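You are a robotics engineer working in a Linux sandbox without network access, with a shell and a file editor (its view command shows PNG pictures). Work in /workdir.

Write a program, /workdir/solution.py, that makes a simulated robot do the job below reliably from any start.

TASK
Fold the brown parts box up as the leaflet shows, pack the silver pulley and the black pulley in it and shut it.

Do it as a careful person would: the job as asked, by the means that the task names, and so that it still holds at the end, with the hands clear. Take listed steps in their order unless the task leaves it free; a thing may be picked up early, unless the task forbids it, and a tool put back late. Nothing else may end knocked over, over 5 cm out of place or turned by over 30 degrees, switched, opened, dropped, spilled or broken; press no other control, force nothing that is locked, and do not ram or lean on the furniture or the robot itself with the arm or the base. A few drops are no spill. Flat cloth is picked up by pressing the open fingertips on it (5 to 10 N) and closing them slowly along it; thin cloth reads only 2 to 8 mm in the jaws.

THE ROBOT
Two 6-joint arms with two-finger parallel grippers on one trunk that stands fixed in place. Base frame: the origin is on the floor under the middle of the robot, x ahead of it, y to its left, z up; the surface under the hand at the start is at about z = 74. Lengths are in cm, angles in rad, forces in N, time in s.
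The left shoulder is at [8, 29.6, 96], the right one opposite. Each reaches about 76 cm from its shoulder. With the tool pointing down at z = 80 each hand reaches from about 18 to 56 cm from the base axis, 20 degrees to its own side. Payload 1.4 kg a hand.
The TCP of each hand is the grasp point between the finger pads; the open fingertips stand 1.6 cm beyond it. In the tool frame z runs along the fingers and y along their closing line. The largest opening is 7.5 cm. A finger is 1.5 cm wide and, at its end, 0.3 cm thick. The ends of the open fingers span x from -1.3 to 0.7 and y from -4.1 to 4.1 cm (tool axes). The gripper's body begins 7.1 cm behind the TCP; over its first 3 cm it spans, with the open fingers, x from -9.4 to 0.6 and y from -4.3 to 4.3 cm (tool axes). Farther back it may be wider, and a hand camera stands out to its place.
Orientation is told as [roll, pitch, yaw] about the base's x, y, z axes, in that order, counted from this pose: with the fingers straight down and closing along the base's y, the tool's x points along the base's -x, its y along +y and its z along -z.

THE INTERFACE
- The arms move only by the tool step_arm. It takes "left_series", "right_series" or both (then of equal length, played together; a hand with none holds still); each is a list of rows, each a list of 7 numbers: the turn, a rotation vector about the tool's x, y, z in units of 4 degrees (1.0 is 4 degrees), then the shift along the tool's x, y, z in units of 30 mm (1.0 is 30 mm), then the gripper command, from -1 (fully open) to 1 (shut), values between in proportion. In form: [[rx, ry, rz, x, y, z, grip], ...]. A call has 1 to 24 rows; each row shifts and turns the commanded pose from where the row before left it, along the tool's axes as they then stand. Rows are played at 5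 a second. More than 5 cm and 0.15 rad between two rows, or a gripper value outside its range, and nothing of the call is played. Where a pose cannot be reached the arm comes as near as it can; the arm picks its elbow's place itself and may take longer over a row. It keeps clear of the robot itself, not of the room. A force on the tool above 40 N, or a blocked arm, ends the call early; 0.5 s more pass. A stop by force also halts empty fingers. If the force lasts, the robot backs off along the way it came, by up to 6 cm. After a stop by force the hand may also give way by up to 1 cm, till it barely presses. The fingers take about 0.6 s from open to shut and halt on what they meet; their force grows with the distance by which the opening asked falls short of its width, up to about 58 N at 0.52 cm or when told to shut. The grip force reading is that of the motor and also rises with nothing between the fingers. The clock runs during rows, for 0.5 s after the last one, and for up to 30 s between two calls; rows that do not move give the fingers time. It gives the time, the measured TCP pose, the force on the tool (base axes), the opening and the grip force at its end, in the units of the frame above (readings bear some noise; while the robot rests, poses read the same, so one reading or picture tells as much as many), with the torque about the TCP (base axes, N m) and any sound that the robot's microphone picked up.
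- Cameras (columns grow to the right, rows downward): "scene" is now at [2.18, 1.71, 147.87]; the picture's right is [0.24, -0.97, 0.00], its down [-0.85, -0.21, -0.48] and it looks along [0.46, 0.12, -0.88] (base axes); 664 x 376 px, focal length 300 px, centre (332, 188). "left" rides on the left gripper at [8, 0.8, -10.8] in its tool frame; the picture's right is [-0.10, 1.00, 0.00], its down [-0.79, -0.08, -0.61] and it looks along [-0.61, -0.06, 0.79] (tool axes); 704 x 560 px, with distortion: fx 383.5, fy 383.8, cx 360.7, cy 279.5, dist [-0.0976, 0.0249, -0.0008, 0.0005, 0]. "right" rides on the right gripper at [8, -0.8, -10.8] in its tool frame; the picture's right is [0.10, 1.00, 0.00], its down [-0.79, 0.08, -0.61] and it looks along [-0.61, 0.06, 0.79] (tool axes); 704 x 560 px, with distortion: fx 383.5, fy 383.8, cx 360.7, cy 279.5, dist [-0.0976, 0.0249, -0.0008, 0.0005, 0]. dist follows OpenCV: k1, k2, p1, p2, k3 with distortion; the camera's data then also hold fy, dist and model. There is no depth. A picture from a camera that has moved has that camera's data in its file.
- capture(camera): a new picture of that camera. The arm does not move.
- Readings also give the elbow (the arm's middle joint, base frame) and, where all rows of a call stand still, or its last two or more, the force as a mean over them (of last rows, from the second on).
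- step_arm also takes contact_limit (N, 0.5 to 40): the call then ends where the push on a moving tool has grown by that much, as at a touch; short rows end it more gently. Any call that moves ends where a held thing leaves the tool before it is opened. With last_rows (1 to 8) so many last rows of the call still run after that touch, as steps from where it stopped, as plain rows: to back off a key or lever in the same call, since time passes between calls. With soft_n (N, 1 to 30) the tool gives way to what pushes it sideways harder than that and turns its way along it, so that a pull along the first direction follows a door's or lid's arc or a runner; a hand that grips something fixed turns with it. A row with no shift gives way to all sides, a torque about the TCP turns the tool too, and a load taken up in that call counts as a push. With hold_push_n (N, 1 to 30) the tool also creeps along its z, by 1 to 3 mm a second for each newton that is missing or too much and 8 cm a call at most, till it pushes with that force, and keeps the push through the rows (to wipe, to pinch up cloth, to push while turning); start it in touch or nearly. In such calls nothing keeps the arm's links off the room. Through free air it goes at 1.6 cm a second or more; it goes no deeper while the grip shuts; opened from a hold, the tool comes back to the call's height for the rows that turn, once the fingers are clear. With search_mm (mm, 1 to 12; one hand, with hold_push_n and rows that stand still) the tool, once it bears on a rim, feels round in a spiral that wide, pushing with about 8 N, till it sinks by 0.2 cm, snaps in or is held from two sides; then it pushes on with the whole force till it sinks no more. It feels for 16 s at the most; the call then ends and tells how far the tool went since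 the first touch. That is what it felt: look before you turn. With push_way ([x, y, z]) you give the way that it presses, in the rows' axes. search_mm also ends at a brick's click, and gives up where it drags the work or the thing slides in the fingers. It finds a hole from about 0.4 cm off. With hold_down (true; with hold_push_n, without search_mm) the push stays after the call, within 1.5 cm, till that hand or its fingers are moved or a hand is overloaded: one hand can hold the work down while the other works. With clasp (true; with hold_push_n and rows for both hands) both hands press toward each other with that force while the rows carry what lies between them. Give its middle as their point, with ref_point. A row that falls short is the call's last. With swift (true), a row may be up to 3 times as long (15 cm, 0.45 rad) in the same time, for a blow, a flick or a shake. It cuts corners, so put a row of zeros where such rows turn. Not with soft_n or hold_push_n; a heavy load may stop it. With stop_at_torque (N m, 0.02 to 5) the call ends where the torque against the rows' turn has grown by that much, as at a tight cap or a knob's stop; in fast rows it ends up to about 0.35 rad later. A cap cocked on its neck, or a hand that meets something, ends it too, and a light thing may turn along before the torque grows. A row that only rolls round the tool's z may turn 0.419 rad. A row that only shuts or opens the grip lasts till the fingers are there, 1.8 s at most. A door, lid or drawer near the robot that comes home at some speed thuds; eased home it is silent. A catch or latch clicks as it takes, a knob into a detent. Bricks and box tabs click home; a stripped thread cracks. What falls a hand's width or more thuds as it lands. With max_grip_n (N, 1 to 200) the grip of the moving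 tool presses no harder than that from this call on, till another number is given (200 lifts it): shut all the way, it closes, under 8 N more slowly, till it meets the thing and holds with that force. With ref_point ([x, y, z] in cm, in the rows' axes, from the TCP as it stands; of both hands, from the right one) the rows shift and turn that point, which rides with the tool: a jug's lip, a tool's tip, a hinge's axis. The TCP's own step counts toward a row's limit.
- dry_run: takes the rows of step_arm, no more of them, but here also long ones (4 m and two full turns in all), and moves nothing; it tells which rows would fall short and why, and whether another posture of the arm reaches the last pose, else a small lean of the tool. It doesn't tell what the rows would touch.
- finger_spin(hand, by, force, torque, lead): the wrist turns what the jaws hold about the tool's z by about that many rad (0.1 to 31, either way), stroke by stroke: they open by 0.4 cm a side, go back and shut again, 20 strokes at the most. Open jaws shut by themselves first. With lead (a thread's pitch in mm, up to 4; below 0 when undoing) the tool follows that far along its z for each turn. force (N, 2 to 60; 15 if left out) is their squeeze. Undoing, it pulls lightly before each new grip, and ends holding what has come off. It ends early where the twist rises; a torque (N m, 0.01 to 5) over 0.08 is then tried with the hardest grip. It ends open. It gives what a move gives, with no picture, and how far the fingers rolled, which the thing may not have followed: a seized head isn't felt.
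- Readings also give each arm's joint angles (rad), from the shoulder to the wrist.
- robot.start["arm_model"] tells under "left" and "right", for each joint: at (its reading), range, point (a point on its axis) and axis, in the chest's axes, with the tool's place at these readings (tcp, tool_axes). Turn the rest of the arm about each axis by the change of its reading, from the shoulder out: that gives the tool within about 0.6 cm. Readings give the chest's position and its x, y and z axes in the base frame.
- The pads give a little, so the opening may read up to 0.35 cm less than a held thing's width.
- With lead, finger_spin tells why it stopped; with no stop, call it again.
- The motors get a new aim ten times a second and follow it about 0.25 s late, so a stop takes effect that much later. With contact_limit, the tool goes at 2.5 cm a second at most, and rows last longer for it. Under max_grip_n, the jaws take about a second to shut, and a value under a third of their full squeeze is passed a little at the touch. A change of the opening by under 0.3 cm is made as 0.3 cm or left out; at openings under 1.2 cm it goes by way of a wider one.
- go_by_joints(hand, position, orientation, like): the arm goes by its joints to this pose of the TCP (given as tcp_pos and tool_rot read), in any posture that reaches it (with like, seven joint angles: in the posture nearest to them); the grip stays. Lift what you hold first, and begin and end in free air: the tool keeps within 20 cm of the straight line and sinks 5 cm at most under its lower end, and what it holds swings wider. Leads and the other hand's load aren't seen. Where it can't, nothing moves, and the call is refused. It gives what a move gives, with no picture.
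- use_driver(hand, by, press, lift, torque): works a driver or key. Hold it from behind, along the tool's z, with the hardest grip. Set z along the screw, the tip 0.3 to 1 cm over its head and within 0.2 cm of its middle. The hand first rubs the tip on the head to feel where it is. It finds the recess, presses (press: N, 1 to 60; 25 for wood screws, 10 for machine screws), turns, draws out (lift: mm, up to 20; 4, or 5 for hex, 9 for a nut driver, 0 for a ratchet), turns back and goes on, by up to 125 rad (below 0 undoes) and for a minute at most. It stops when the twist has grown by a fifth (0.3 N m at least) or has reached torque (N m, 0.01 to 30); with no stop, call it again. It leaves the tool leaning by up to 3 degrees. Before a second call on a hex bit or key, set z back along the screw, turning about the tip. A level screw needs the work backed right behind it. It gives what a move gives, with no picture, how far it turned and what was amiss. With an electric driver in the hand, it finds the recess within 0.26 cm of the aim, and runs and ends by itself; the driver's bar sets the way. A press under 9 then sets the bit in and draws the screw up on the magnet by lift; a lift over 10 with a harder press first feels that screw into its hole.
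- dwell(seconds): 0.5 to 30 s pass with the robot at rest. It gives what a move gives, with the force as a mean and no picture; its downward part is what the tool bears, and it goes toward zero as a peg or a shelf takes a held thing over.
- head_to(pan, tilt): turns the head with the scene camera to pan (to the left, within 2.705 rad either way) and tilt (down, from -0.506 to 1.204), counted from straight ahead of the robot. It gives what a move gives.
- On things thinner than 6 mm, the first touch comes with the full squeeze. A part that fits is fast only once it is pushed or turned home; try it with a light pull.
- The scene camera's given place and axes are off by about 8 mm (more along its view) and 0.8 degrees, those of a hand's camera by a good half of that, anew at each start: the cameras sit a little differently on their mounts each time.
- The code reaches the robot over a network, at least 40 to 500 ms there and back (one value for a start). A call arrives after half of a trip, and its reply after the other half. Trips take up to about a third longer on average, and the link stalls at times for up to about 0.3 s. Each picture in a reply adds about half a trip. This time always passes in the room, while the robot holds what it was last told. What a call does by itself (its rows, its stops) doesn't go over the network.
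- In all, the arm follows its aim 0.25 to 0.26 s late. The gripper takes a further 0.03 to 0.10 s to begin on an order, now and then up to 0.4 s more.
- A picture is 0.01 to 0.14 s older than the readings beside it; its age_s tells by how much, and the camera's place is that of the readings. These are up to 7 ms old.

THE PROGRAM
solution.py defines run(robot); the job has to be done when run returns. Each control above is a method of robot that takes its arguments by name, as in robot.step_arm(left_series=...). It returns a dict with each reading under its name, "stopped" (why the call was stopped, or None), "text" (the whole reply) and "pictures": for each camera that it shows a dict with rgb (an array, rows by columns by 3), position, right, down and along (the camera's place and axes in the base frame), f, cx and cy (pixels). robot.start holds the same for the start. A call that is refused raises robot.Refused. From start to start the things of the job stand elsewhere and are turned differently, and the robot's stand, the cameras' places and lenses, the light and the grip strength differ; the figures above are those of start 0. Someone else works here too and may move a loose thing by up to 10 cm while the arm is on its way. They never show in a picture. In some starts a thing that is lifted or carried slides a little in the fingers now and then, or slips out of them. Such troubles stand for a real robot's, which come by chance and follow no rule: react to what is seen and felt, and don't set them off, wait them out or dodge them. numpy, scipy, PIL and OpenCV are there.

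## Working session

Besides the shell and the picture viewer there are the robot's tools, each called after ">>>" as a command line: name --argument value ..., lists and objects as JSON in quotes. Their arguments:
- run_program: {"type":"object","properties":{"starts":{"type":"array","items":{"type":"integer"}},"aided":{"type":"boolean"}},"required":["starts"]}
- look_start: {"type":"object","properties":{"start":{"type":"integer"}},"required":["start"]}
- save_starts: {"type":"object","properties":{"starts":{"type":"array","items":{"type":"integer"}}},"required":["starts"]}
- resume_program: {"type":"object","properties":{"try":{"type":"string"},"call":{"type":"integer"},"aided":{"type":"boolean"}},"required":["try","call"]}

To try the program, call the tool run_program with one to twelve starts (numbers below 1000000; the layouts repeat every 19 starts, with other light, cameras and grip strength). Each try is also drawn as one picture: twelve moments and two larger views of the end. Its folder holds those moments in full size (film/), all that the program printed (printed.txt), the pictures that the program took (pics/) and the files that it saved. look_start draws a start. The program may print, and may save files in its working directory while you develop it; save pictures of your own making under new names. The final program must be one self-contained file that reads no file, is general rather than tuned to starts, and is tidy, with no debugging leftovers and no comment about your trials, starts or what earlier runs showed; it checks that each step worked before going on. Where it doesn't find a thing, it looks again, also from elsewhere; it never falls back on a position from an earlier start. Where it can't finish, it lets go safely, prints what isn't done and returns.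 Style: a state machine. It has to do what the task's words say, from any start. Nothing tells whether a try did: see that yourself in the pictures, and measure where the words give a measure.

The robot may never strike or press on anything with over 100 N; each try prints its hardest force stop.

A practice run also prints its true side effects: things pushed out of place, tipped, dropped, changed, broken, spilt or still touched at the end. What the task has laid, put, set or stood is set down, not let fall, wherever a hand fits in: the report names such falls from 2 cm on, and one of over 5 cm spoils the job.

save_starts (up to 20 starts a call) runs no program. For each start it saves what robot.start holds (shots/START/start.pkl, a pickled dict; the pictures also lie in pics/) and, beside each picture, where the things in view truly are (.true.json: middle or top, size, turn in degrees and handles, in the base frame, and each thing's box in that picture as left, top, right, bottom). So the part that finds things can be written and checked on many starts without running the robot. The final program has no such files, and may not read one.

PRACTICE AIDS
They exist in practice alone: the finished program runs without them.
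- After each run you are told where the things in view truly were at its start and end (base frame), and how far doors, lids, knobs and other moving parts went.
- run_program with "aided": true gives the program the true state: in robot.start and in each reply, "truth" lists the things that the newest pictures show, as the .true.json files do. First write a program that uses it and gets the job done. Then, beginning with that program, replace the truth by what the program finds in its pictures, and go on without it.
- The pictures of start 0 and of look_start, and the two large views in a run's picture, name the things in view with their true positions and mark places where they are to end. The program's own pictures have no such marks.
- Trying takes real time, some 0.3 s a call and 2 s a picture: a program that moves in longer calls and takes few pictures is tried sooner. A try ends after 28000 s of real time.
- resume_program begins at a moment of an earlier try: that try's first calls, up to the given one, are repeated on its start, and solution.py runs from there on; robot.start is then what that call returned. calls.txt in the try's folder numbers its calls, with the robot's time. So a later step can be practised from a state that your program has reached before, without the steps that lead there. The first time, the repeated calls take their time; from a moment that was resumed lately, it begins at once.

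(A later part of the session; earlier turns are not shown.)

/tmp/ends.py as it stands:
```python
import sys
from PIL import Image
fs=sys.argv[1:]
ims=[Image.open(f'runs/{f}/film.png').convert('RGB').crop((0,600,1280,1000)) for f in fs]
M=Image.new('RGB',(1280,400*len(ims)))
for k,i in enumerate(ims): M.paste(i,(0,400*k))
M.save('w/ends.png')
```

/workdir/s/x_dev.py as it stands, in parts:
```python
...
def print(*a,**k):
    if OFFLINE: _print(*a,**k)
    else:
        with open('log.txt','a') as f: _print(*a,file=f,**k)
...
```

>>> run_program --starts '[118,121,126,132]'

```text
start 118: the program ran to its end; ended at 4255 s after 1990 calls; force stops 1, the hardest at 40 N; side effects: none; picture: runs/215_start118/film.png
truly, at the start (base frame, cm): brown parts box middle [45.0, 7.9, 74.1], turned 27.0 degrees; silver pulley middle [52.7, -17.0, 75.3], turned -102.0 degrees; brown parts box inside top [44.9, 8.0, 74.3], turned 27.0 degrees; black pulley middle [32.8, -14.7, 75.3], turned 156.0 degrees; brown parts box lid flap middle [31.8, 33.6, 74.1], turned to 0.0 degrees (shut 90.0, open 0.0); brown parts box lid middle [36.0, 25.4, 74.1], turned to 0.0 degrees (shut 90.0, open 0.0); brown parts box right lid wing middle [44.9, 30.3, 74.1], turned to 0.0 degrees (shut 90.0, open 0.0); brown parts box left lid wing middle [26.8, 21.0, 74.1], turned to 0.0 degrees (shut 90.0, open 0.0); brown parts box back wall middle [40.4, 16.9, 74.1], turned to -0.0 degrees (shut 90.0, open 0.0); brown parts box right back ear middle [50.3, 21.9, 74.1], turned to 0.0 degrees (shut 90.0, open 0.0); brown parts box left back ear middle [30.6, 11.8, 74.1], turned to 0.0 degrees (shut 90.0, open 0.0)
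truly, at the end (base frame, cm): brown parts box middle [38.9, -1.0, 74.1], turned -3.0 degrees; silver pulley middle [36.1, 4.1, 75.6], turned -52.0 degrees; brown parts box inside top [38.9, -0.8, 74.3], turned -3.0 degrees; black pulley middle [42.4, 4.3, 75.6], turned -172.0 degrees; brown parts box left lid wing middle [30.8, 7.8, 83.0], turned to 97.4 degrees (shut 90.0, open 0.0); brown parts box lid flap middle [39.2, 5.6, 90.4], turned to 82.3 degrees (shut 90.0, open 0.0); brown parts box lid middle [39.4, 8.9, 83.1], turned to 80.7 degrees (shut 90.0, open 0.0); brown parts box inner wall middle [38.4, -11.9, 77.3], turned to 59.2 degrees (shut 90.0, open 0.0); brown parts box wall top middle [38.4, -13.0, 75.5], turned to 55.2 degrees (shut 90.0, open 0.0); brown parts box left front ear middle [31.0, -8.6, 76.8], turned to 86.3 degrees (shut 90.0, open 0.0); brown parts box front wall middle [38.5, -11.1, 74.7], turned to 14.8 degrees (shut 90.0, open 0.0); brown parts box right lid wing middle [47.8, 7.0, 83.0], turned to 97.5 degrees (shut 90.0, open 0.0); brown parts box back wall middle [39.4, 9.0, 74.9], turned to 23.1 degrees (shut 90.0, open 0.0); brown parts box left back ear middle [31.1, 5.9, 76.6], turned to 125.5 degrees (shut 90.0, open 0.0); brown parts box right front ear middle [45.8, -9.6, 76.6], turned to 80.1 degrees (shut 90.0, open 0.0)
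truly, parts that move: brown parts box lid flap turns from 90 (shut) to 0 (open) degrees: 0 at the start, 0 to 146.5 on the way, 82.3 at the end; brown parts box lid turns from 90 (shut) to 0 (open) degrees: 0 at the start, -2 to 129.9 on the way, 80.7 at the end; brown parts box right lid wing turns from 90 (shut) to 0 (open) degrees: 0 at the start, 0 to 162.4 on the way, 97.5 at the end; brown parts box left lid wing turns from 90 (shut) to 0 (open) degrees: 0 at the start, 0 to 162.4 on the way, 97.4 at the end; brown parts box back wall turns from 90 (shut) to 0 (open) degrees: -0 at the start, -3.5 to 90.8 on the way, 23.1 at the end; brown parts box right back ear turns from 90 (shut) to 0 (open) degrees: 0 at the start, -43.7 to 172 on the way, 129.6 at the end; brown parts box left back ear turns from 90 (shut) to 0 (open) degrees: 0 at the start, -0.5 to 172 on the way, 125.5 at the end; brown parts box left side turns from 90 (shut) to 0 (open) degrees: 0 at the start, 0 to 134.1 on the way, 69.3 at the end
ed lid stands 1.8 cm over its place
  the pressed lid stands -0.7 cm over its place
  back wall at 30 degrees, lid at 72 degrees
  the pressed lid stands -0.1 cm over its place
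  the pressed lid stands 0.0 cm over its place
  the pressed lid stands 1.0 cm over its place
  the pressed lid stands 1.0 cm over its place
  back wall at 30 degrees, lid at 71 degrees
  the pressed lid stands -0.6 cm over its place
  back wall at 30 degrees, lid at 71 degrees
  setback: the lid does not stay shut
3032 s: shut the lid
  back wall at 30 degrees, lid at 71 degrees
  the pressed lid stands 0.1 cm over its place
  the pressed lid stands 0.7 cm over its place
  the pressed lid stands 1.4 cm over its place
  setback: go_by_joints was refused: it found no way there; nothing moved
3182 s: shut the lid
  setback: go_by_joints was refused: it found no way there; nothing moved
3187 s: shut the lid
  back wall at 29 degrees, lid at 52 degrees
  box slid to 42.3, 1.1, turned by 3 degrees
  box slid to 41.9, 1.4, turned by 2 degrees
  box slid to 42.0, 2.2, turned by 2 degrees
  box slid to 41.9, 2.5, turned by 2 degrees
  the pressed lid stands -0.7 cm over its place
  back wall at 29 degrees, lid at 71 degrees
  the pressed lid stands -0.3 cm over its place
  back wall at 29 degrees, lid at 73 degrees
  the pressed lid stands -0.3 cm over its place
  back wall at 30 degrees, lid at 71 degrees
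  setback: the lid does not stay shut
3554 s: shut the lid
  back wall at 30 degrees, lid at 72 degrees
  the pressed lid stands -0.9 cm over its place
  back wall at 29 degrees, lid at 74 degrees
  the pressed lid stands -0.8 cm over its place
  back wall at 29 degrees, lid at 70 degrees
  box slid to 43.2, 3.7, turned by 25 degrees
  box slid to 43.1, 3.7, turned by 25 degrees
  the pressed lid stands -0.9 cm over its place
  back wall at 30 degrees, lid at 71 degrees
  setback: the lid does not stay shut
3880 s: shut the lid
  back wall at 30 degrees, lid at 71 degrees
  the pressed lid stands -0.5 cm over its place
  back wall at 29 degrees, lid at 74 degrees
  box slid to 43.5, 3.1, turned by 23 degrees
  box slid to 42.1, 3.0, turned by 16 degrees
  box slid to 41.1, 3.1, turned by 10 degrees
  the pressed lid stands -2.6 cm over its place
  the pressed lid stands -1.5 cm over its place
  back wall at 47 degrees, lid at 54 degrees
  the pressed lid stands -0.7 cm over its place
  back wall at 29 degrees, lid at 75 degrees
  setback: the lid does not stay shut
not done: shut the lid

start 121: the program ran to its end; ended at 3132 s after 1229 calls; force stops 1, the hardest at 40 N; side effects: none; picture: runs/215_start121/film.png
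truly, at the start (base frame, cm): brown parts box middle [42.1, 16.7, 74.1], turned 5.0 degrees; silver pulley middle [63.1, -7.9, 75.3], turned -171.0 degrees; brown parts box inside top [42.1, 16.8, 74.3], turned 5.0 degrees; black pulley middle [42.4, -9.2, 75.3], turned -85.0 degrees; brown parts box left lid wing middle [30.3, 35.7, 74.1], turned to 0.0 degrees (shut 90.0, open 0.0); brown parts box lid flap middle [39.7, 45.5, 74.1], turned to 0.0 degrees (shut 90.0, open 0.0); brown parts box left front ear middle [32.0, 5.5, 74.1], turned to 0.0 degrees (shut 90.0, open 0.0); brown parts box lid middle [40.5, 36.3, 74.1], turned to 0.0 degrees (shut 90.0, open 0.0); brown parts box inner wall middle [43.4, 2.1, 74.1], turned to 0.0 degrees (shut 90.0, open 0.0); brown parts box wall top middle [43.2, 4.3, 74.1], turned to 0.0 degrees (shut 90.0, open 0.0); brown parts box left back ear middle [30.3, 25.7, 74.1], turned to 0.0 degrees (shut 90.0, open 0.0); brown parts box front wall middle [43.0, 6.6, 74.1], turned to -0.0 degrees (shut 90.0, open 0.0); brown parts box back wall middle [41.3, 26.8, 74.1], turned to -0.0 degrees (shut 90.0, open 0.0); brown parts box right lid wing middle [50.6, 37.4, 74.1], turned to 0.0 degrees (shut 90.0, open 0.0); brown parts box left side middle [31.1, 15.7, 74.1], turned to 0.0 degrees (shut 90.0, open 0.0); brown parts box right front ear middle [54.1, 7.4, 74.1], turned to 0.0 degrees (shut 90.0, open 0.0)
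truly, at the end (base frame, cm): brown parts box middle [41.0, 3.4, 74.1], turned 1.0 degrees; brown parts box inside top [41.0, 3.5, 74.3], turned 1.0 degrees; brown parts box left back ear middle [33.9, 11.0, 76.0], turned to 89.3 degrees (shut 90.0, open 0.0); brown parts box back wall middle [40.8, 11.6, 76.1], turned to 87.0 degrees (shut 90.0, open 0.0); brown parts box right back ear middle [47.6, 11.4, 76.0], turned to 89.4 degrees (shut 90.0, open 0.0); brown parts box wall top middle [41.2, -4.5, 78.1], turned to 84.3 degrees (shut 90.0, open 0.0)
truly, parts that move: brown parts box left lid wing turns from 90 (shut) to 0 (open) degrees: 0 at the start, 0 to 164.1 on the way, 97.1 at the end; brown parts box lid flap turns from 90 (shut) to 0 (open) degrees: 0 at the start, 0 to 106.1 on the way, 83.9 at the end; brown parts box left front ear turns from 90 (shut) to 0 (open) degrees: 0 at the start, -12.8 to 144.1 on the way, 89.5 at the end; brown parts box lid turns from 90 (shut) to 0 (open) degrees: 0 at the start, -2.3 to 95.5 on the way, 95.5 at the end; brown parts box inner wall turns from 90 (shut) to 0 (open) degrees: 0 at the start, -1.2 to 110.6 on the way, 94.7 at the end; brown parts box wall top turns from 90 (shut) to 0 (open) degrees: 0 at the start, 0 to 124.7 on the way, 84.3 at the end; brown parts box left back ear turns from 90 (shut) to 0 (open) degrees: 0 at the start, -13.1 to 144.8 on the way, 89.3 at the end; brown parts box front wall turns from 90 (shut) to 0 (open) degrees: -0 at the start, -0.1 to 90.8 on the way, 89.3 at the end
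0 s: survey
9 s: learn the hands
122 s: clear the pulleys away
  setback: the pulley is not in the fingers
183 s: clear the pulleys away
228 s: centre the blank
  box slid to 40.6, 9.5, turned by 1 degrees
  box slid to 40.6, 8.7, turned by 1 degrees
391 s: raise the sides
  right side at 9 degrees
  right side at 12 degrees
  right side at 26 degrees
  right side at 47 degrees
  right side at 70 degrees
  right side at 96 degrees
  left side at 23 degrees
  left side at 41 degrees
  left side at 68 degrees
  left side at 73 degrees
  left side at 73 degrees
  setback: the move was cut short (out of reach)
968 s: raise the sides
  box slid to 41.1, 13.2, turned by 2 degrees
  left side at 81 degrees
  left side at 80 degrees
  setback: the move was cut short (out of reach)
1153 s: raise the sides
  box slid to 41.0, 14.0, turned by 1 degrees
  left side at 81 degrees
  left side at 85 degrees
1298 s: fold the ears
  box slid to 41.0, 9.1, turned by -7 degrees
  right front ear at 93 degrees, right side at 92 degrees
  box slid to 40.4, 8.5, turned by -3 degrees
  right back ear at 93 degrees, right side at 90 degrees
  left back ear at 86 degrees, left side at 78 degrees
  box slid to 42.5, 7.5, turned by 3 degrees
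  box slid to 42.8, 7.7, turned by 3 degrees
  box slid to 42.9, 7.7, turned by 4 degrees
  left front ear at 84 degrees, left side at 86 degrees
1739 s: bend the hem
  box slid to 41.1, 8.1, turned by 2 degrees
  wall top at 6 degrees
  wall top at 11 degrees
  wall top at 24 degrees
  wall top at 33 degrees
  wall top at 60 degrees
  wall top at 73 degrees
2096 s: close the front
  setback: the move was cut short (stopped in row 3 (left hand): the force on the tool passed its limit at 40 N (the readings are from after the stop); the commanded pose is now the measured one)
2122 s: close the front
  front wall at 13 degrees
  front wall at 23 degrees
2276 s: fold the flap and wings
  flap at 20 degrees
  flap at 51 degrees
  flap at 60 degrees
  right wing at 27 degrees
  right wing at 40 degrees
  right wing at 75 degrees
  right wing at 92 degrees
  left wing at 26 degrees
  left wing at 48 degrees
  left wing at 109 degrees
2844 s: raise the back wall
  box slid to 40.1, 3.9, turned by 2 degrees
  back wall at 28 degrees, lid at 1 degrees
2951 s: pack the pulleys
3030 s: shut the lid
  the pressed lid stands -0.8 cm over its place
  back wall at 88 degrees, lid at 93 degrees
the pulleys are packed and the box is shut

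start 126: the program ran to its end; ended at 2864 s after 1117 calls; force stops 2, the hardest at 40 N; side effects: none; picture: runs/215_start126/film.png
truly, at the start (base frame, cm): brown parts box middle [34.1, 8.9, 74.1], turned 23.0 degrees; silver pulley middle [41.7, -22.8, 75.3], turned 98.0 degrees; brown parts box inside top [34.0, 9.1, 74.3], turned 23.0 degrees; black pulley middle [27.2, -12.0, 75.3], turned 3.0 degrees; brown parts box back wall middle [30.1, 18.2, 74.1], turned to -0.0 degrees (shut 90.0, open 0.0); brown parts box left back ear middle [20.0, 13.9, 74.1], turned to 0.0 degrees (shut 90.0, open 0.0); brown parts box left side middle [23.8, 4.6, 74.1], turned to 0.0 degrees (shut 90.0, open 0.0); brown parts box right back ear middle [40.4, 22.5, 74.1], turned to 0.0 degrees (shut 90.0, open 0.0); brown parts box right side middle [44.3, 13.3, 74.1], turned to 0.0 degrees (shut 90.0, open 0.0); brown parts box lid middle [26.4, 27.1, 74.1], turned to 0.0 degrees (shut 90.0, open 0.0); brown parts box front wall middle [38.0, -0.4, 74.1], turned to -0.0 degrees (shut 90.0, open 0.0); brown parts box left lid wing middle [16.9, 23.4, 74.1], turned to 0.0 degrees (shut 90.0, open 0.0); brown parts box wall top middle [38.9, -2.5, 74.1], turned to 0.0 degrees (shut 90.0, open 0.0); brown parts box left front ear middle [27.9, -4.8, 74.1], turned to 0.0 degrees (shut 90.0, open 0.0); brown parts box right lid wing middle [35.7, 31.3, 74.1], turned to 0.0 degrees (shut 90.0, open 0.0); brown parts box right front ear middle [48.3, 3.8, 74.1], turned to 0.0 degrees (shut 90.0, open 0.0)
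truly, at the end (base frame, cm): brown parts box middle [41.5, 2.8, 74.1], turned 3.0 degrees; silver pulley middle [37.8, 3.5, 75.6], turned 145.0 degrees; brown parts box inside top [41.5, 3.0, 74.3], turned 3.0 degrees; brown parts box left back ear middle [34.1, 10.3, 76.1], turned to 89.4 degrees (shut 90.0, open 0.0); brown parts box back wall middle [41.1, 11.0, 76.1], turned to 88.7 degrees (shut 90.0, open 0.0); brown parts box right back ear middle [47.9, 11.0, 76.0], turned to 90.0 degrees (shut 90.0, open 0.0); brown parts box wall top middle [41.9, -5.0, 78.1], turned to 84.4 degrees (shut 90.0, open 0.0)
truly, parts that move: brown parts box back wall turns from 90 (shut) to 0 (open) degrees: -0 at the start, -0.9 to 90.7 on the way, 88.7 at the end; brown parts box left back ear turns from 90 (shut) to 0 (open) degrees: 0 at the start, -10.8 to 146.9 on the way, 89.4 at the end; brown parts box left side turns from 90 (shut) to 0 (open) degrees: 0 at the start, 0 to 139.4 on the way, 89.3 at the end; brown parts box right back ear turns from 90 (shut) to 0 (open) degrees: 0 at the start, -75 to 151 on the way, 90 at the end; brown parts box right side turns from 90 (shut) to 0 (open) degrees: 0 at the start, 0 to 161.2 on the way, 91.8 at the end; brown parts box lid turns from 90 (shut) to 0 (open) degrees: 0 at the start, -3 to 93.8 on the way, 93.8 at the end; brown parts box front wall turns from 90 (shut) to 0 (open) degrees: -0 at the start, -0.1 to 90.8 on the way, 89.3 at the end; brown parts box left lid wing turns from 90 (shut) to 0 (open) degrees: 0 at the start, 0 to 160.7 on the way, 94.6 at the end
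0 s: survey
9 s: learn the hands
130 s: clear the pulleys away
169 s: centre the blank
  box slid to 39.2, 8.4, turned by 9 degrees
  box slid to 40.1, 8.3, turned by 5 degrees
  box slid to 40.2, 8.2, turned by 3 degrees
397 s: raise the sides
  right side at 27 degrees
  right side at 46 degrees
  setback: the move was cut short (stopped in row 8 (left hand): the arm was blocked (hand on something outside); the commanded pose is now the measured one)
570 s: raise the sides
  right side at 77 degrees
  right side at 93 degrees
  left side at 8 degrees
  left side at 23 degrees
  left side at 44 degrees
  left side at 74 degrees
  left side at 81 degrees
  left side at 84 degrees
995 s: fold the ears
  right front ear at 93 degrees, right side at 90 degrees
  right back ear at 93 degrees, right side at 92 degrees
  left back ear at 91 degrees, left side at 81 degrees
  box slid to 40.1, 2.7, turned by 12 degrees
  box slid to 40.4, 2.3, turned by 13 degrees
  left front ear at 99 degrees, left side at 83 degrees
1338 s: bend the hem
  wall top at 8 degrees
  wall top at 13 degrees
  wall top at 19 degrees
  wall top at 26 degrees
  wall top at 38 degrees
  wall top at 60 degrees
  setback: the move was cut short (stopped in row 5 (right hand): the force on the tool passed its limit at 40 N (the readings are from after the stop); the commanded pose is now the measured one)
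1652 s: bend the hem
  wall top at 77 degrees
1710 s: close the front
  setback: the move was cut short (stopped in row 3 (right hand): the force on the tool passed its limit at 40 N (the readings are from after the stop); the commanded pose is now the measured one)
1743 s: close the front
  front wall at 10 degrees
  front wall at 26 degrees
1940 s: fold the flap and wings
  flap at 21 degrees
  flap at 51 degrees
  flap at 59 degrees
  right wing at 20 degrees
  right wing at 42 degrees
  right wing at 77 degrees
  right wing at 91 degrees
  left wing at 20 degrees
  left wing at 51 degrees
  left wing at 93 degrees
2536 s: raise the back wall
  box slid to 40.3, 3.5, turned by 6 degrees
  box slid to 40.3, 3.3, turned by 4 degrees
  back wall at 27 degrees, lid at 0 degrees
2673 s: pack the pulleys
2757 s: shut the lid
  the pressed lid stands -0.9 cm over its place
  back wall at 88 degrees, lid at 94 degrees
the pulleys are packed and the box is shut

start 132: the program ran to its end; ended at 3018 s after 1109 calls; force stops 2, the hardest at 40 N; side effects: none; picture: runs/215_start132/film.png
truly, at the start (base frame, cm): brown parts box middle [50.8, 7.2, 74.1], turned 24.0 degrees; silver pulley middle [54.7, -22.9, 75.3], turned 33.0 degrees; brown parts box inside top [50.7, 7.3, 74.3], turned 24.0 degrees; black pulley middle [34.8, -15.9, 75.3], turned 140.0 degrees; brown parts box lid flap middle [39.0, 33.5, 74.1], turned to 0.0 degrees (shut 90.0, open 0.0); brown parts box lid middle [42.7, 25.2, 74.1], turned to 0.0 degrees (shut 90.0, open 0.0); brown parts box right lid wing middle [51.9, 29.6, 74.1], turned to 0.0 degrees (shut 90.0, open 0.0); brown parts box left lid wing middle [33.3, 21.2, 74.1], turned to 0.0 degrees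 (shut 90.0, open 0.0); brown parts box back wall middle [46.7, 16.4, 74.1], turned to -0.0 degrees (shut 90.0, open 0.0); brown parts box right back ear middle [56.8, 20.9, 74.1], turned to 0.0 degrees (shut 90.0, open 0.0); brown parts box left back ear middle [36.6, 11.8, 74.1], turned to 0.0 degrees (shut 90.0, open 0.0)
truly, at the end (base frame, cm): brown parts box middle [39.8, 3.3, 74.1], turned -4.0 degrees; brown parts box inside top [39.8, 3.5, 74.3], turned -4.0 degrees; brown parts box left back ear middle [33.4, 11.6, 76.1], turned to 89.3 degrees (shut 90.0, open 0.0); brown parts box back wall middle [40.3, 11.6, 76.1], turned to 87.0 degrees (shut 90.0, open 0.0); brown parts box right back ear middle [47.1, 10.7, 76.0], turned to 89.4 degrees (shut 90.0, open 0.0); brown parts box wall top middle [39.2, -4.5, 78.1], turned to 83.0 degrees (shut 90.0, open 0.0)
truly, parts that move: brown parts box lid flap turns from 90 (shut) to 0 (open) degrees: 0 at the start, 0 to 108.3 on the way, 84 at the end; brown parts box lid turns from 90 (shut) to 0 (open) degrees: 0 at the start, -2.3 to 95.5 on the way, 95.5 at the end; brown parts box right lid wing turns from 90 (shut) to 0 (open) degrees: 0 at the start, 0 to 162.6 on the way, 96.3 at the end; brown parts box left lid wing turns from 90 (shut) to 0 (open) degrees: 0 at the start, 0 to 163.1 on the way, 96.6 at the end; brown parts box back wall turns from 90 (shut) to 0 (open) degrees: -0 at the start, -0.7 to 90.7 on the way, 87 at the end; brown parts box right back ear turns from 90 (shut) to 0 (open) degrees: 0 at the start, -77.7 to 149 on the way, 89.4 at the end; brown parts box left back ear turns from 90 (shut) to 0 (open) degrees: 0 at the start, -73.1 to 141.7 on the way, 89.3 at the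 end; brown parts box left side turns from 90 (shut) to 0 (open) degrees: 0 at the start, -0.6 to 160.7 on the way, 90.6 at the end
 (left hand): the arm was blocked (hand on something outside); the commanded pose is now the measured one)
526 s: raise the sides
  box slid to 44.2, 13.0, turned by 1 degrees
  right side at 23 degrees
  right side at 48 degrees
  setback: the move was cut short (stopped in row 8 (left hand): the arm was blocked (hand on something outside); the commanded pose is now the measured one)
733 s: raise the sides
  setback: the move was cut short (stopped in row 8 (left hand): the arm was blocked (hand on something outside); the commanded pose is now the measured one)
786 s: raise the sides
  right side at 93 degrees
  left side at 17 degrees
  left side at 45 degrees
  left side at 79 degrees
  left side at 93 degrees
1065 s: fold the ears
  box slid to 44.0, 8.9, turned by -10 degrees
  box slid to 44.2, 8.3, turned by -13 degrees
  right front ear at 95 degrees, right side at 92 degrees
  box slid to 42.7, 8.1, turned by -5 degrees
  box slid to 42.5, 8.0, turned by -4 degrees
  right back ear at 92 degrees, right side at 90 degrees
  left back ear at 85 degrees, left side at 83 degrees
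  box slid to 43.5, 7.8, turned by -7 degrees
  left front ear at 95 degrees, left side at 92 degrees
1549 s: bend the hem
  wall top at 7 degrees
  wall top at 12 degrees
  wall top at 25 degrees
  wall top at 40 degrees
  wall top at 65 degrees
  wall top at 70 degrees
1870 s: close the front
  front wall at 18 degrees
  front wall at 31 degrees
  setback: the move was cut short (stopped in row 4 (right hand): the force on the tool passed its limit at 40 N (the readings are from after the stop); the commanded pose is now the measured one)
2041 s: close the front
2058 s: fold the flap and wings
  flap at 24 degrees
  flap at 49 degrees
  flap at 61 degrees
  right wing at 29 degrees
  right wing at 50 degrees
  right wing at 90 degrees
  box slid to 42.3, 9.0, turned by -3 degrees
  left wing at 23 degrees
  box slid to 41.7, 8.6, turned by -2 degrees
  left wing at 48 degrees
  left wing at 102 degrees
2710 s: raise the back wall
  box slid to 40.3, 3.7, turned by -2 degrees
  setback: the move was cut short (stopped in row 1 (right hand): the force on the tool passed its limit at 40 N (the readings are from after the stop); the commanded pose is now the measured one)
2791 s: raise the back wall
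2812 s: pack the pulleys
2904 s: shut the lid
  the pressed lid stands -0.6 cm over its place
  back wall at 88 degrees, lid at 92 degrees
the pulleys are packed and the box is shut
```

```bash
cd /workdir; python3 /tmp/ends.py 215_start118 215_start121 215_start126 215_start132; python3 -c "
from PIL import Image
i=Image.open('w/ends.png'); print(i.size); w,h=i.size; o=Image.new('RGB',(1280,800))
for k in range(4): o.paste(i.crop((0,k*400,640,k*400+400)),(k%2*640,k//2*400))
o.save('w/ends2.png')"; sed -n '/close the front/,/^3032/p' runs/215_start118/printed.txt | cut -c1-170; ls runs/215_start118/pics | grep png | awk -F_ '$1>=880' | sort -n | head -50 | tr '\n' ' '
```

```text
(1280, 1600)
1717 s: close the front
  front wall at 12 degrees
  setback: the move was cut short (stopped in row 12 (left hand): the force on the tool passed its limit at 40 N (the readings are from after the stop); the commanded pos
1795 s: close the front
  setback: the inner wall does not come up to the ears
1860 s: close the front
1880 s: fold the flap and wings
  flap at 19 degrees
  flap at 41 degrees
  flap at 76 degrees
  right wing at 29 degrees
  right wing at 43 degrees
  right wing at 74 degrees
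  right wing at 90 degrees
  left wing at 24 degrees
  left wing at 47 degrees
  left wing at 101 degrees
2427 s: raise the back wall
  box slid to 40.3, 3.9, turned by -1 degrees
  back wall at 29 degrees, lid at -1 degrees
2512 s: pack the pulleys
2586 s: shut the lid
  the pressed lid stands 0.9 cm over its place
  the pressed lid stands 1.2 cm over its place
  the pressed lid stands 1.8 cm over its place
  the pressed lid stands -0.7 cm over its place
  back wall at 30 degrees, lid at 72 degrees
  the pressed lid stands -0.1 cm over its place
  the pressed lid stands 0.0 cm over its place
  the pressed lid stands 1.0 cm over its place
  the pressed lid stands 1.0 cm over its place
  back wall at 30 degrees, lid at 71 degrees
  the pressed lid stands -0.6 cm over its place
  back wall at 30 degrees, lid at 71 degrees
  setback: the lid does not stay shut
3032 s: shut the lid
880_left.png 881_scene.png 889_left.png 890_scene.png 892_left.png 893_scene.png 920_left.png 921_scene.png 923_left.png 924_scene.png 933_left.png 934_scene.png 936_left.png 937_scene.png 949_left.png 950_scene.png 952_left.png 953_scene.png 963_left.png 964_scene.png 966_left.png 967_scene.png 979_left.png 980_scene.png 983_left.png 984_scene.png 1010_left.png 1011_scene.png 1013_left.png 1014_scene.png 1022_left.png 1023_scene.png 1025_left.png 1026_scene.png 1037_left.png 1038_scene.png 1040_left.png 1041_scene.png 1052_left.png 1053_scene.png 1062_scene.png 1067_left.png 1068_scene.png 1082_scene.png 1083_scene.png 1084_scene.png 1086_right.png 1089_right.png 1100_scene.png 1106_scene.png 
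```

View /workdir/w/ends2.png

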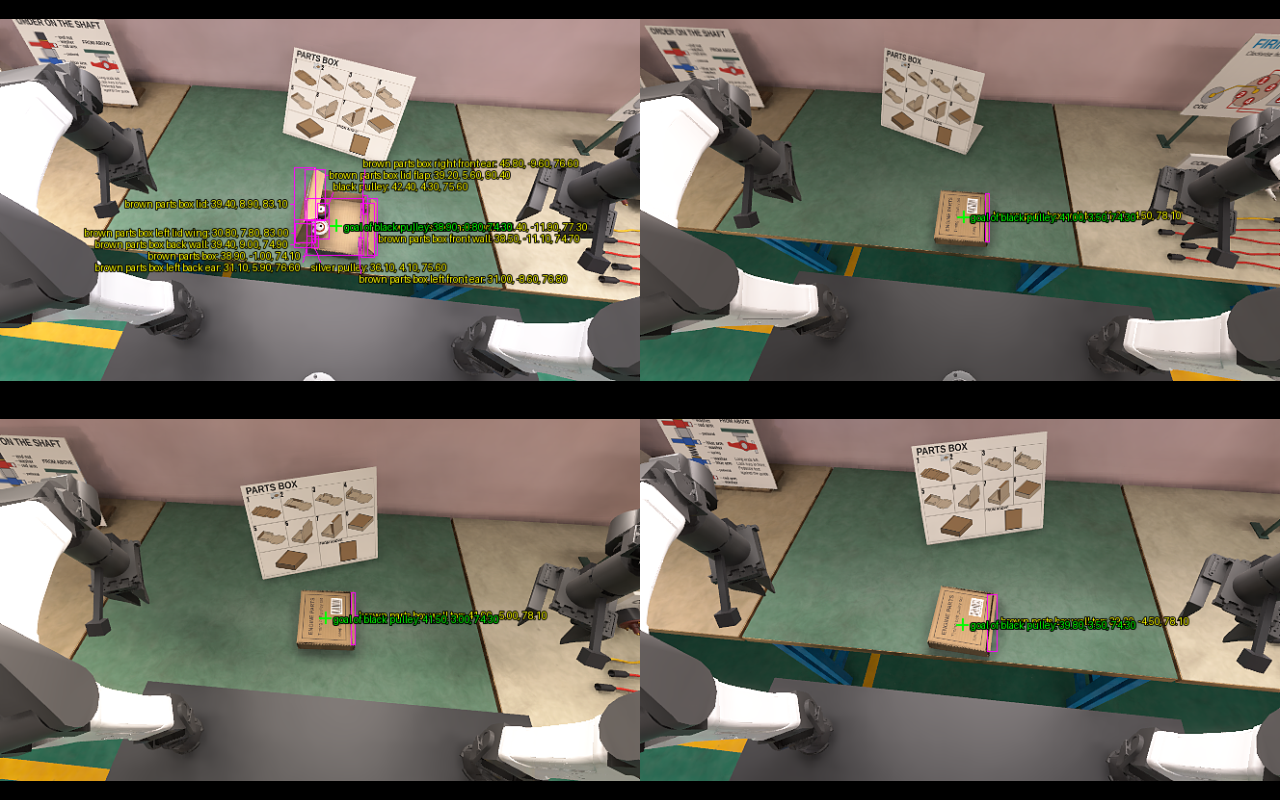

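```bash
cd /workdir; ls -la solution.py w/solution_215.py; cmp solution.py w/solution_215.py && echo same; wc -l solution.py; ls -dt */ | head; ls -dt tries/* 2>/dev/null | head
```

```text
-rw-r--r-- 1 agent agent 114430 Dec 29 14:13 solution.py
-rw-r--r-- 1 agent agent 114430 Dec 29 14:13 w/solution_215.py
same
1954 solution.py
w/
runs/
s_bak215/
s_bak214/
s_bak213/
s/
s_bak212/
s_bak210b/
s_bak209/
s_bak210/
```

```bash
cd /workdir; ls -dt runs/* | head -6; d=$(ls -dt runs/*118* 2>/dev/null | head -1); echo $d; ls $d; [ -z "$d" ] && ls $(ls -dt runs/* | head -1)
```

```text
runs/215_start118
runs/215_start121
runs/215_start132
runs/215_start126
runs/214_start116
runs/214_start120
runs/215_start118
calls.txt
film
film.png
pics
printed.txt
solution.py
```

```bash
cd /workdir; ls runs/215_start118/pics | grep scene | grep png | tail -40; grep -n "" runs/215_start118/printed.txt | tail -70 | cut -c1-220; for r in runs/215_start*; do cmp $r/solution.py solution.py && echo $r same; done
```

```text
616_scene.png
636_scene.png
646_scene.png
649_scene.png
674_scene.png
677_scene.png
700_scene.png
703_scene.png
714_scene.png
717_scene.png
728_scene.png
731_scene.png
742_scene.png
745_scene.png
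758_scene.png
761_scene.png
783_scene.png
786_scene.png
797_scene.png
800_scene.png
808_scene.png
835_scene.png
838_scene.png
841_scene.png
865_scene.png
868_scene.png
878_scene.png
881_scene.png
890_scene.png
893_scene.png
921_scene.png
924_scene.png
934_scene.png
937_scene.png
950_scene.png
953_scene.png
964_scene.png
967_scene.png
980_scene.png
984_scene.png
52:  right wing at 43 degrees
53:  right wing at 74 degrees
54:  right wing at 90 degrees
55:  left wing at 24 degrees
56:  left wing at 47 degrees
57:  left wing at 101 degrees
58:2427 s: raise the back wall
59:  box slid to 40.3, 3.9, turned by -1 degrees
60:  back wall at 29 degrees, lid at -1 degrees
61:2512 s: pack the pulleys
62:2586 s: shut the lid
63:  the pressed lid stands 0.9 cm over its place
64:  the pressed lid stands 1.2 cm over its place
65:  the pressed lid stands 1.8 cm over its place
66:  the pressed lid stands -0.7 cm over its place
67:  back wall at 30 degrees, lid at 72 degrees
68:  the pressed lid stands -0.1 cm over its place
69:  the pressed lid stands 0.0 cm over its place
70:  the pressed lid stands 1.0 cm over its place
71:  the pressed lid stands 1.0 cm over its place
72:  back wall at 30 degrees, lid at 71 degrees
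73:  the pressed lid stands -0.6 cm over its place
74:  back wall at 30 degrees, lid at 71 degrees
75:  setback: the lid does not stay shut
76:3032 s: shut the lid
77:  back wall at 30 degrees, lid at 71 degrees
78:  the pressed lid stands 0.1 cm over its place
79:  the pressed lid stands 0.7 cm over its place
80:  the pressed lid stands 1.4 cm over its place
81:  setback: go_by_joints was refused: it found no way there; nothing moved
82:3182 s: shut the lid
83:  setback: go_by_joints was refused: it found no way there; nothing moved
84:3187 s: shut the lid
85:  back wall at 29 degrees, lid at 52 degrees
86:  box slid to 42.3, 1.1, turned by 3 degrees
87:  box slid to 41.9, 1.4, turned by 2 degrees
88:  box slid to 42.0, 2.2, turned by 2 degrees
89:  box slid to 41.9, 2.5, turned by 2 degrees
90:  the pressed lid stands -0.7 cm over its place
91:  back wall at 29 degrees, lid at 71 degrees
92:  the pressed lid stands -0.3 cm over its place
93:  back wall at 29 degrees, lid at 73 degrees
94:  the pressed lid stands -0.3 cm over its place
95:  back wall at 30 degrees, lid at 71 degrees
96:  setback: the lid does not stay shut
97:3554 s: shut the lid
98:  back wall at 30 degrees, lid at 72 degrees
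99:  the pressed lid stands -0.9 cm over its place
100:  back wall at 29 degrees, lid at 74 degrees
101:  the pressed lid stands -0.8 cm over its place
102:  back wall at 29 degrees, lid at 70 degrees
103:  box slid to 43.2, 3.7, turned by 25 degrees
104:  box slid to 43.1, 3.7, turned by 25 degrees
105:  the pressed lid stands -0.9 cm over its place
106:  back wall at 30 degrees, lid at 71 degrees
107:  setback: the lid does not stay shut
108:3880 s: shut the lid
109:  back wall at 30 degrees, lid at 71 degrees
110:  the pressed lid stands -0.5 cm over its place
111:  back wall at 29 degrees, lid at 74 degrees
112:  box slid to 43.5, 3.1, turned by 23 degrees
113:  box slid to 42.1, 3.0, turned by 16 degrees
114:  box slid to 41.1, 3.1, turned by 10 degrees
115:  the pressed lid stands -2.6 cm over its place
116:  the pressed lid stands -1.5 cm over its place
117:  back wall at 47 degrees, lid at 54 degrees
118:  the pressed lid stands -0.7 cm over its place
119:  back wall at 29 degrees, lid at 75 degrees
120:  setback: the lid does not stay shut
121:not done: shut the lid
runs/215_start118 same
runs/215_start121 same
runs/215_start126 same
runs/215_start132 same
```

View /workdir/runs/215_start118/film.png

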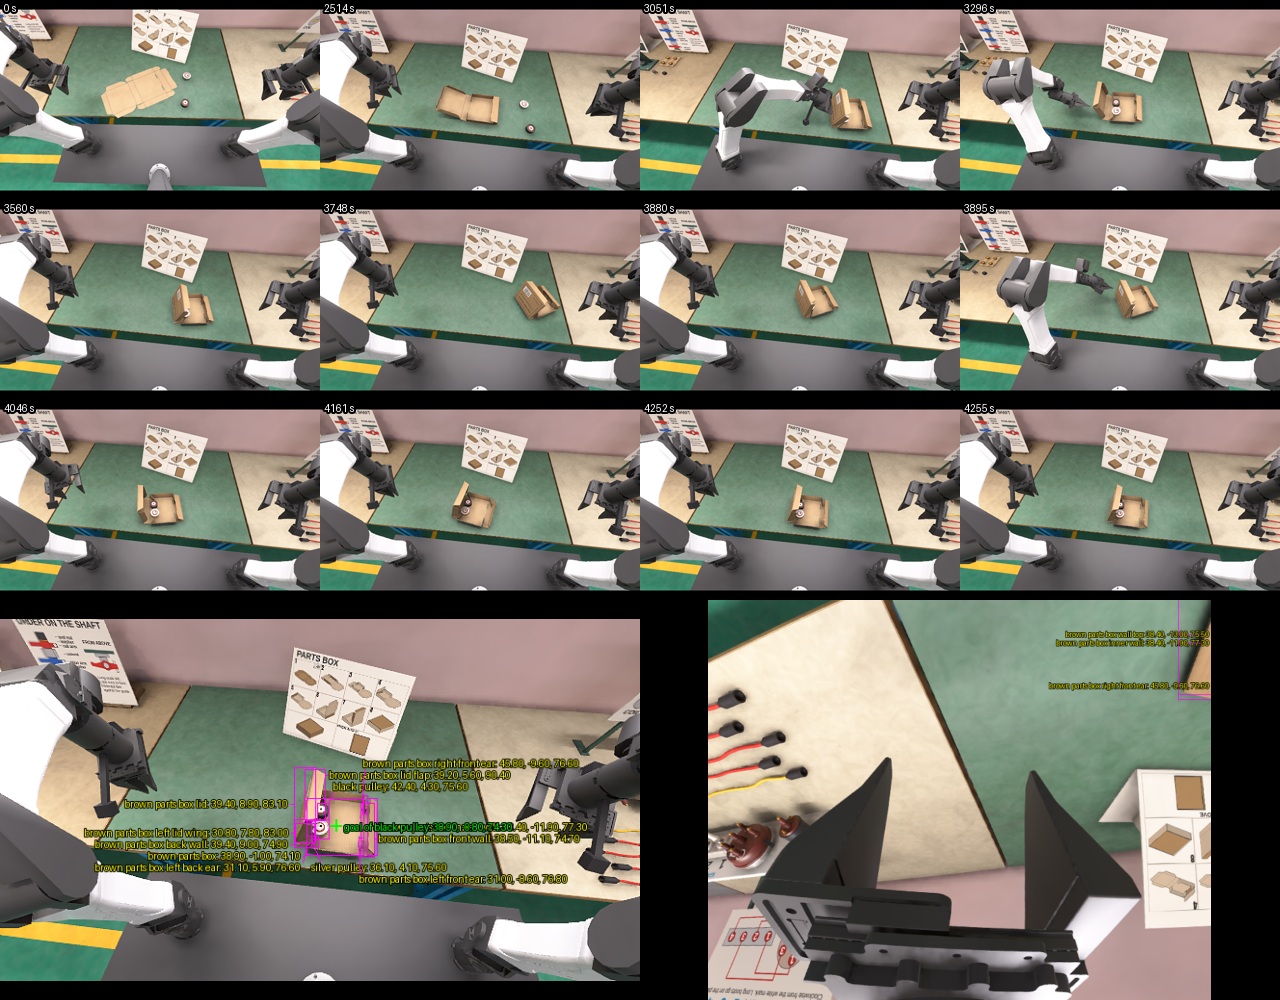

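```bash
cd /workdir; sed -n 22,61p runs/215_start118/printed.txt | cut -c1-200; ls runs/215_start118/pics | grep 'scene.png' | sort -n | awk -F_ '$1>1000 && $1<1560' | tr '\n' ' '; echo; grep -nE '^ *(1062|1082) ' runs/215_start118/calls.txt | cut -c1-160; ls runs/215_start118/film
python3 - <<'E'
from PIL import Image, ImageDraw
import glob,os
fs=sorted(glob.glob('runs/215_start118/pics/*_scene.png'),key=lambda p:int(os.path.basename(p).split('_')[0]))
ids=[int(os.path.basename(p).split('_')[0]) for p in fs]
sel=[p for p,i in zip(fs,ids) if 1055<=i<=1500]
k=max(1,len(sel)//9)
sel=sel[:2]+sel[2::k][:7]
W=Image.new('RGB',(3*560,3*420))
for n,p in enumerate(sel):
    im=Image.open(p).convert('RGB').crop((200,100,480,310)).resize((560,420),Image.LANCZOS)
    ImageDraw.Draw(im).text((4,4),os.path.basename(p),fill=(255,255,0))
    W.paste(im,((n%3)*560,(n//3)*420))
W.save('w/front118.png')
E
```

```text
  left side at 78 degrees
  left side at 78 degrees
  left side at 80 degrees
1048 s: fold the ears
  right front ear at 89 degrees, right side at 83 degrees
  right back ear at 95 degrees, right side at 90 degrees
  left back ear at 91 degrees, left side at 75 degrees
  box slid to 42.6, 7.8, turned by 3 degrees
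  box slid to 42.7, 7.8, turned by 4 degrees
  left front ear at -0 degrees, left side at 74 degrees
  left front ear at 95 degrees, left side at 80 degrees
1417 s: bend the hem
  box slid to 40.5, 8.7, turned by -2 degrees
  wall top at 6 degrees
  wall top at 10 degrees
  wall top at 23 degrees
  wall top at 34 degrees
  wall top at 60 degrees
  wall top at 75 degrees
1717 s: close the front
  front wall at 12 degrees
  setback: the move was cut short (stopped in row 12 (left hand): the force on the tool passed its limit at 40 N (the readings are from after the stop); the commanded pose is now the measured one)
1795 s: close the front
  setback: the inner wall does not come up to the ears
1860 s: close the front
1880 s: fold the flap and wings
  flap at 19 degrees
  flap at 41 degrees
  flap at 76 degrees
  right wing at 29 degrees
  right wing at 43 degrees
  right wing at 74 degrees
  right wing at 90 degrees
  left wing at 24 degrees
  left wing at 47 degrees
  left wing at 101 degrees
2427 s: raise the back wall
  box slid to 40.3, 3.9, turned by -1 degrees
  back wall at 29 degrees, lid at -1 degrees
2512 s: pack the pulleys
1011_scene.png 1014_scene.png 1023_scene.png 1026_scene.png 1038_scene.png 1041_scene.png 1053_scene.png 1062_scene.png 1068_scene.png 1082_scene.png 1083_scene.png 1084_scene.png 1100_scene.png 1106_scene.png 1107_scene.png 1122_scene.png 1128_scene.png 1130_scene.png 1243_scene.png 1244_scene.png 1245_scene.png 1247_scene.png 1358_scene.png 1359_scene.png 1360_scene.png 1362_scene.png 1402_scene.png 1403_scene.png 1404_scene.png 1405_scene.png 1406_scene.png 1407_scene.png 1410_scene.png 1519_scene.png 1520_scene.png 1521_scene.png 1530_scene.png 1538_scene.png 1546_scene.png 1554_scene.png 1556_scene.png 
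1062:1062 2550.0 s step_arm
1082:1082 2579.3 s step_arm
00_0s.png
01_2514s.png
02_3051s.png
03_3296s.png
04_3560s.png
05_3748s.png
06_3880s.png
07_3895s.png
08_4046s.png
09_4161s.png
10_4252s.png
11_4255s.png
```

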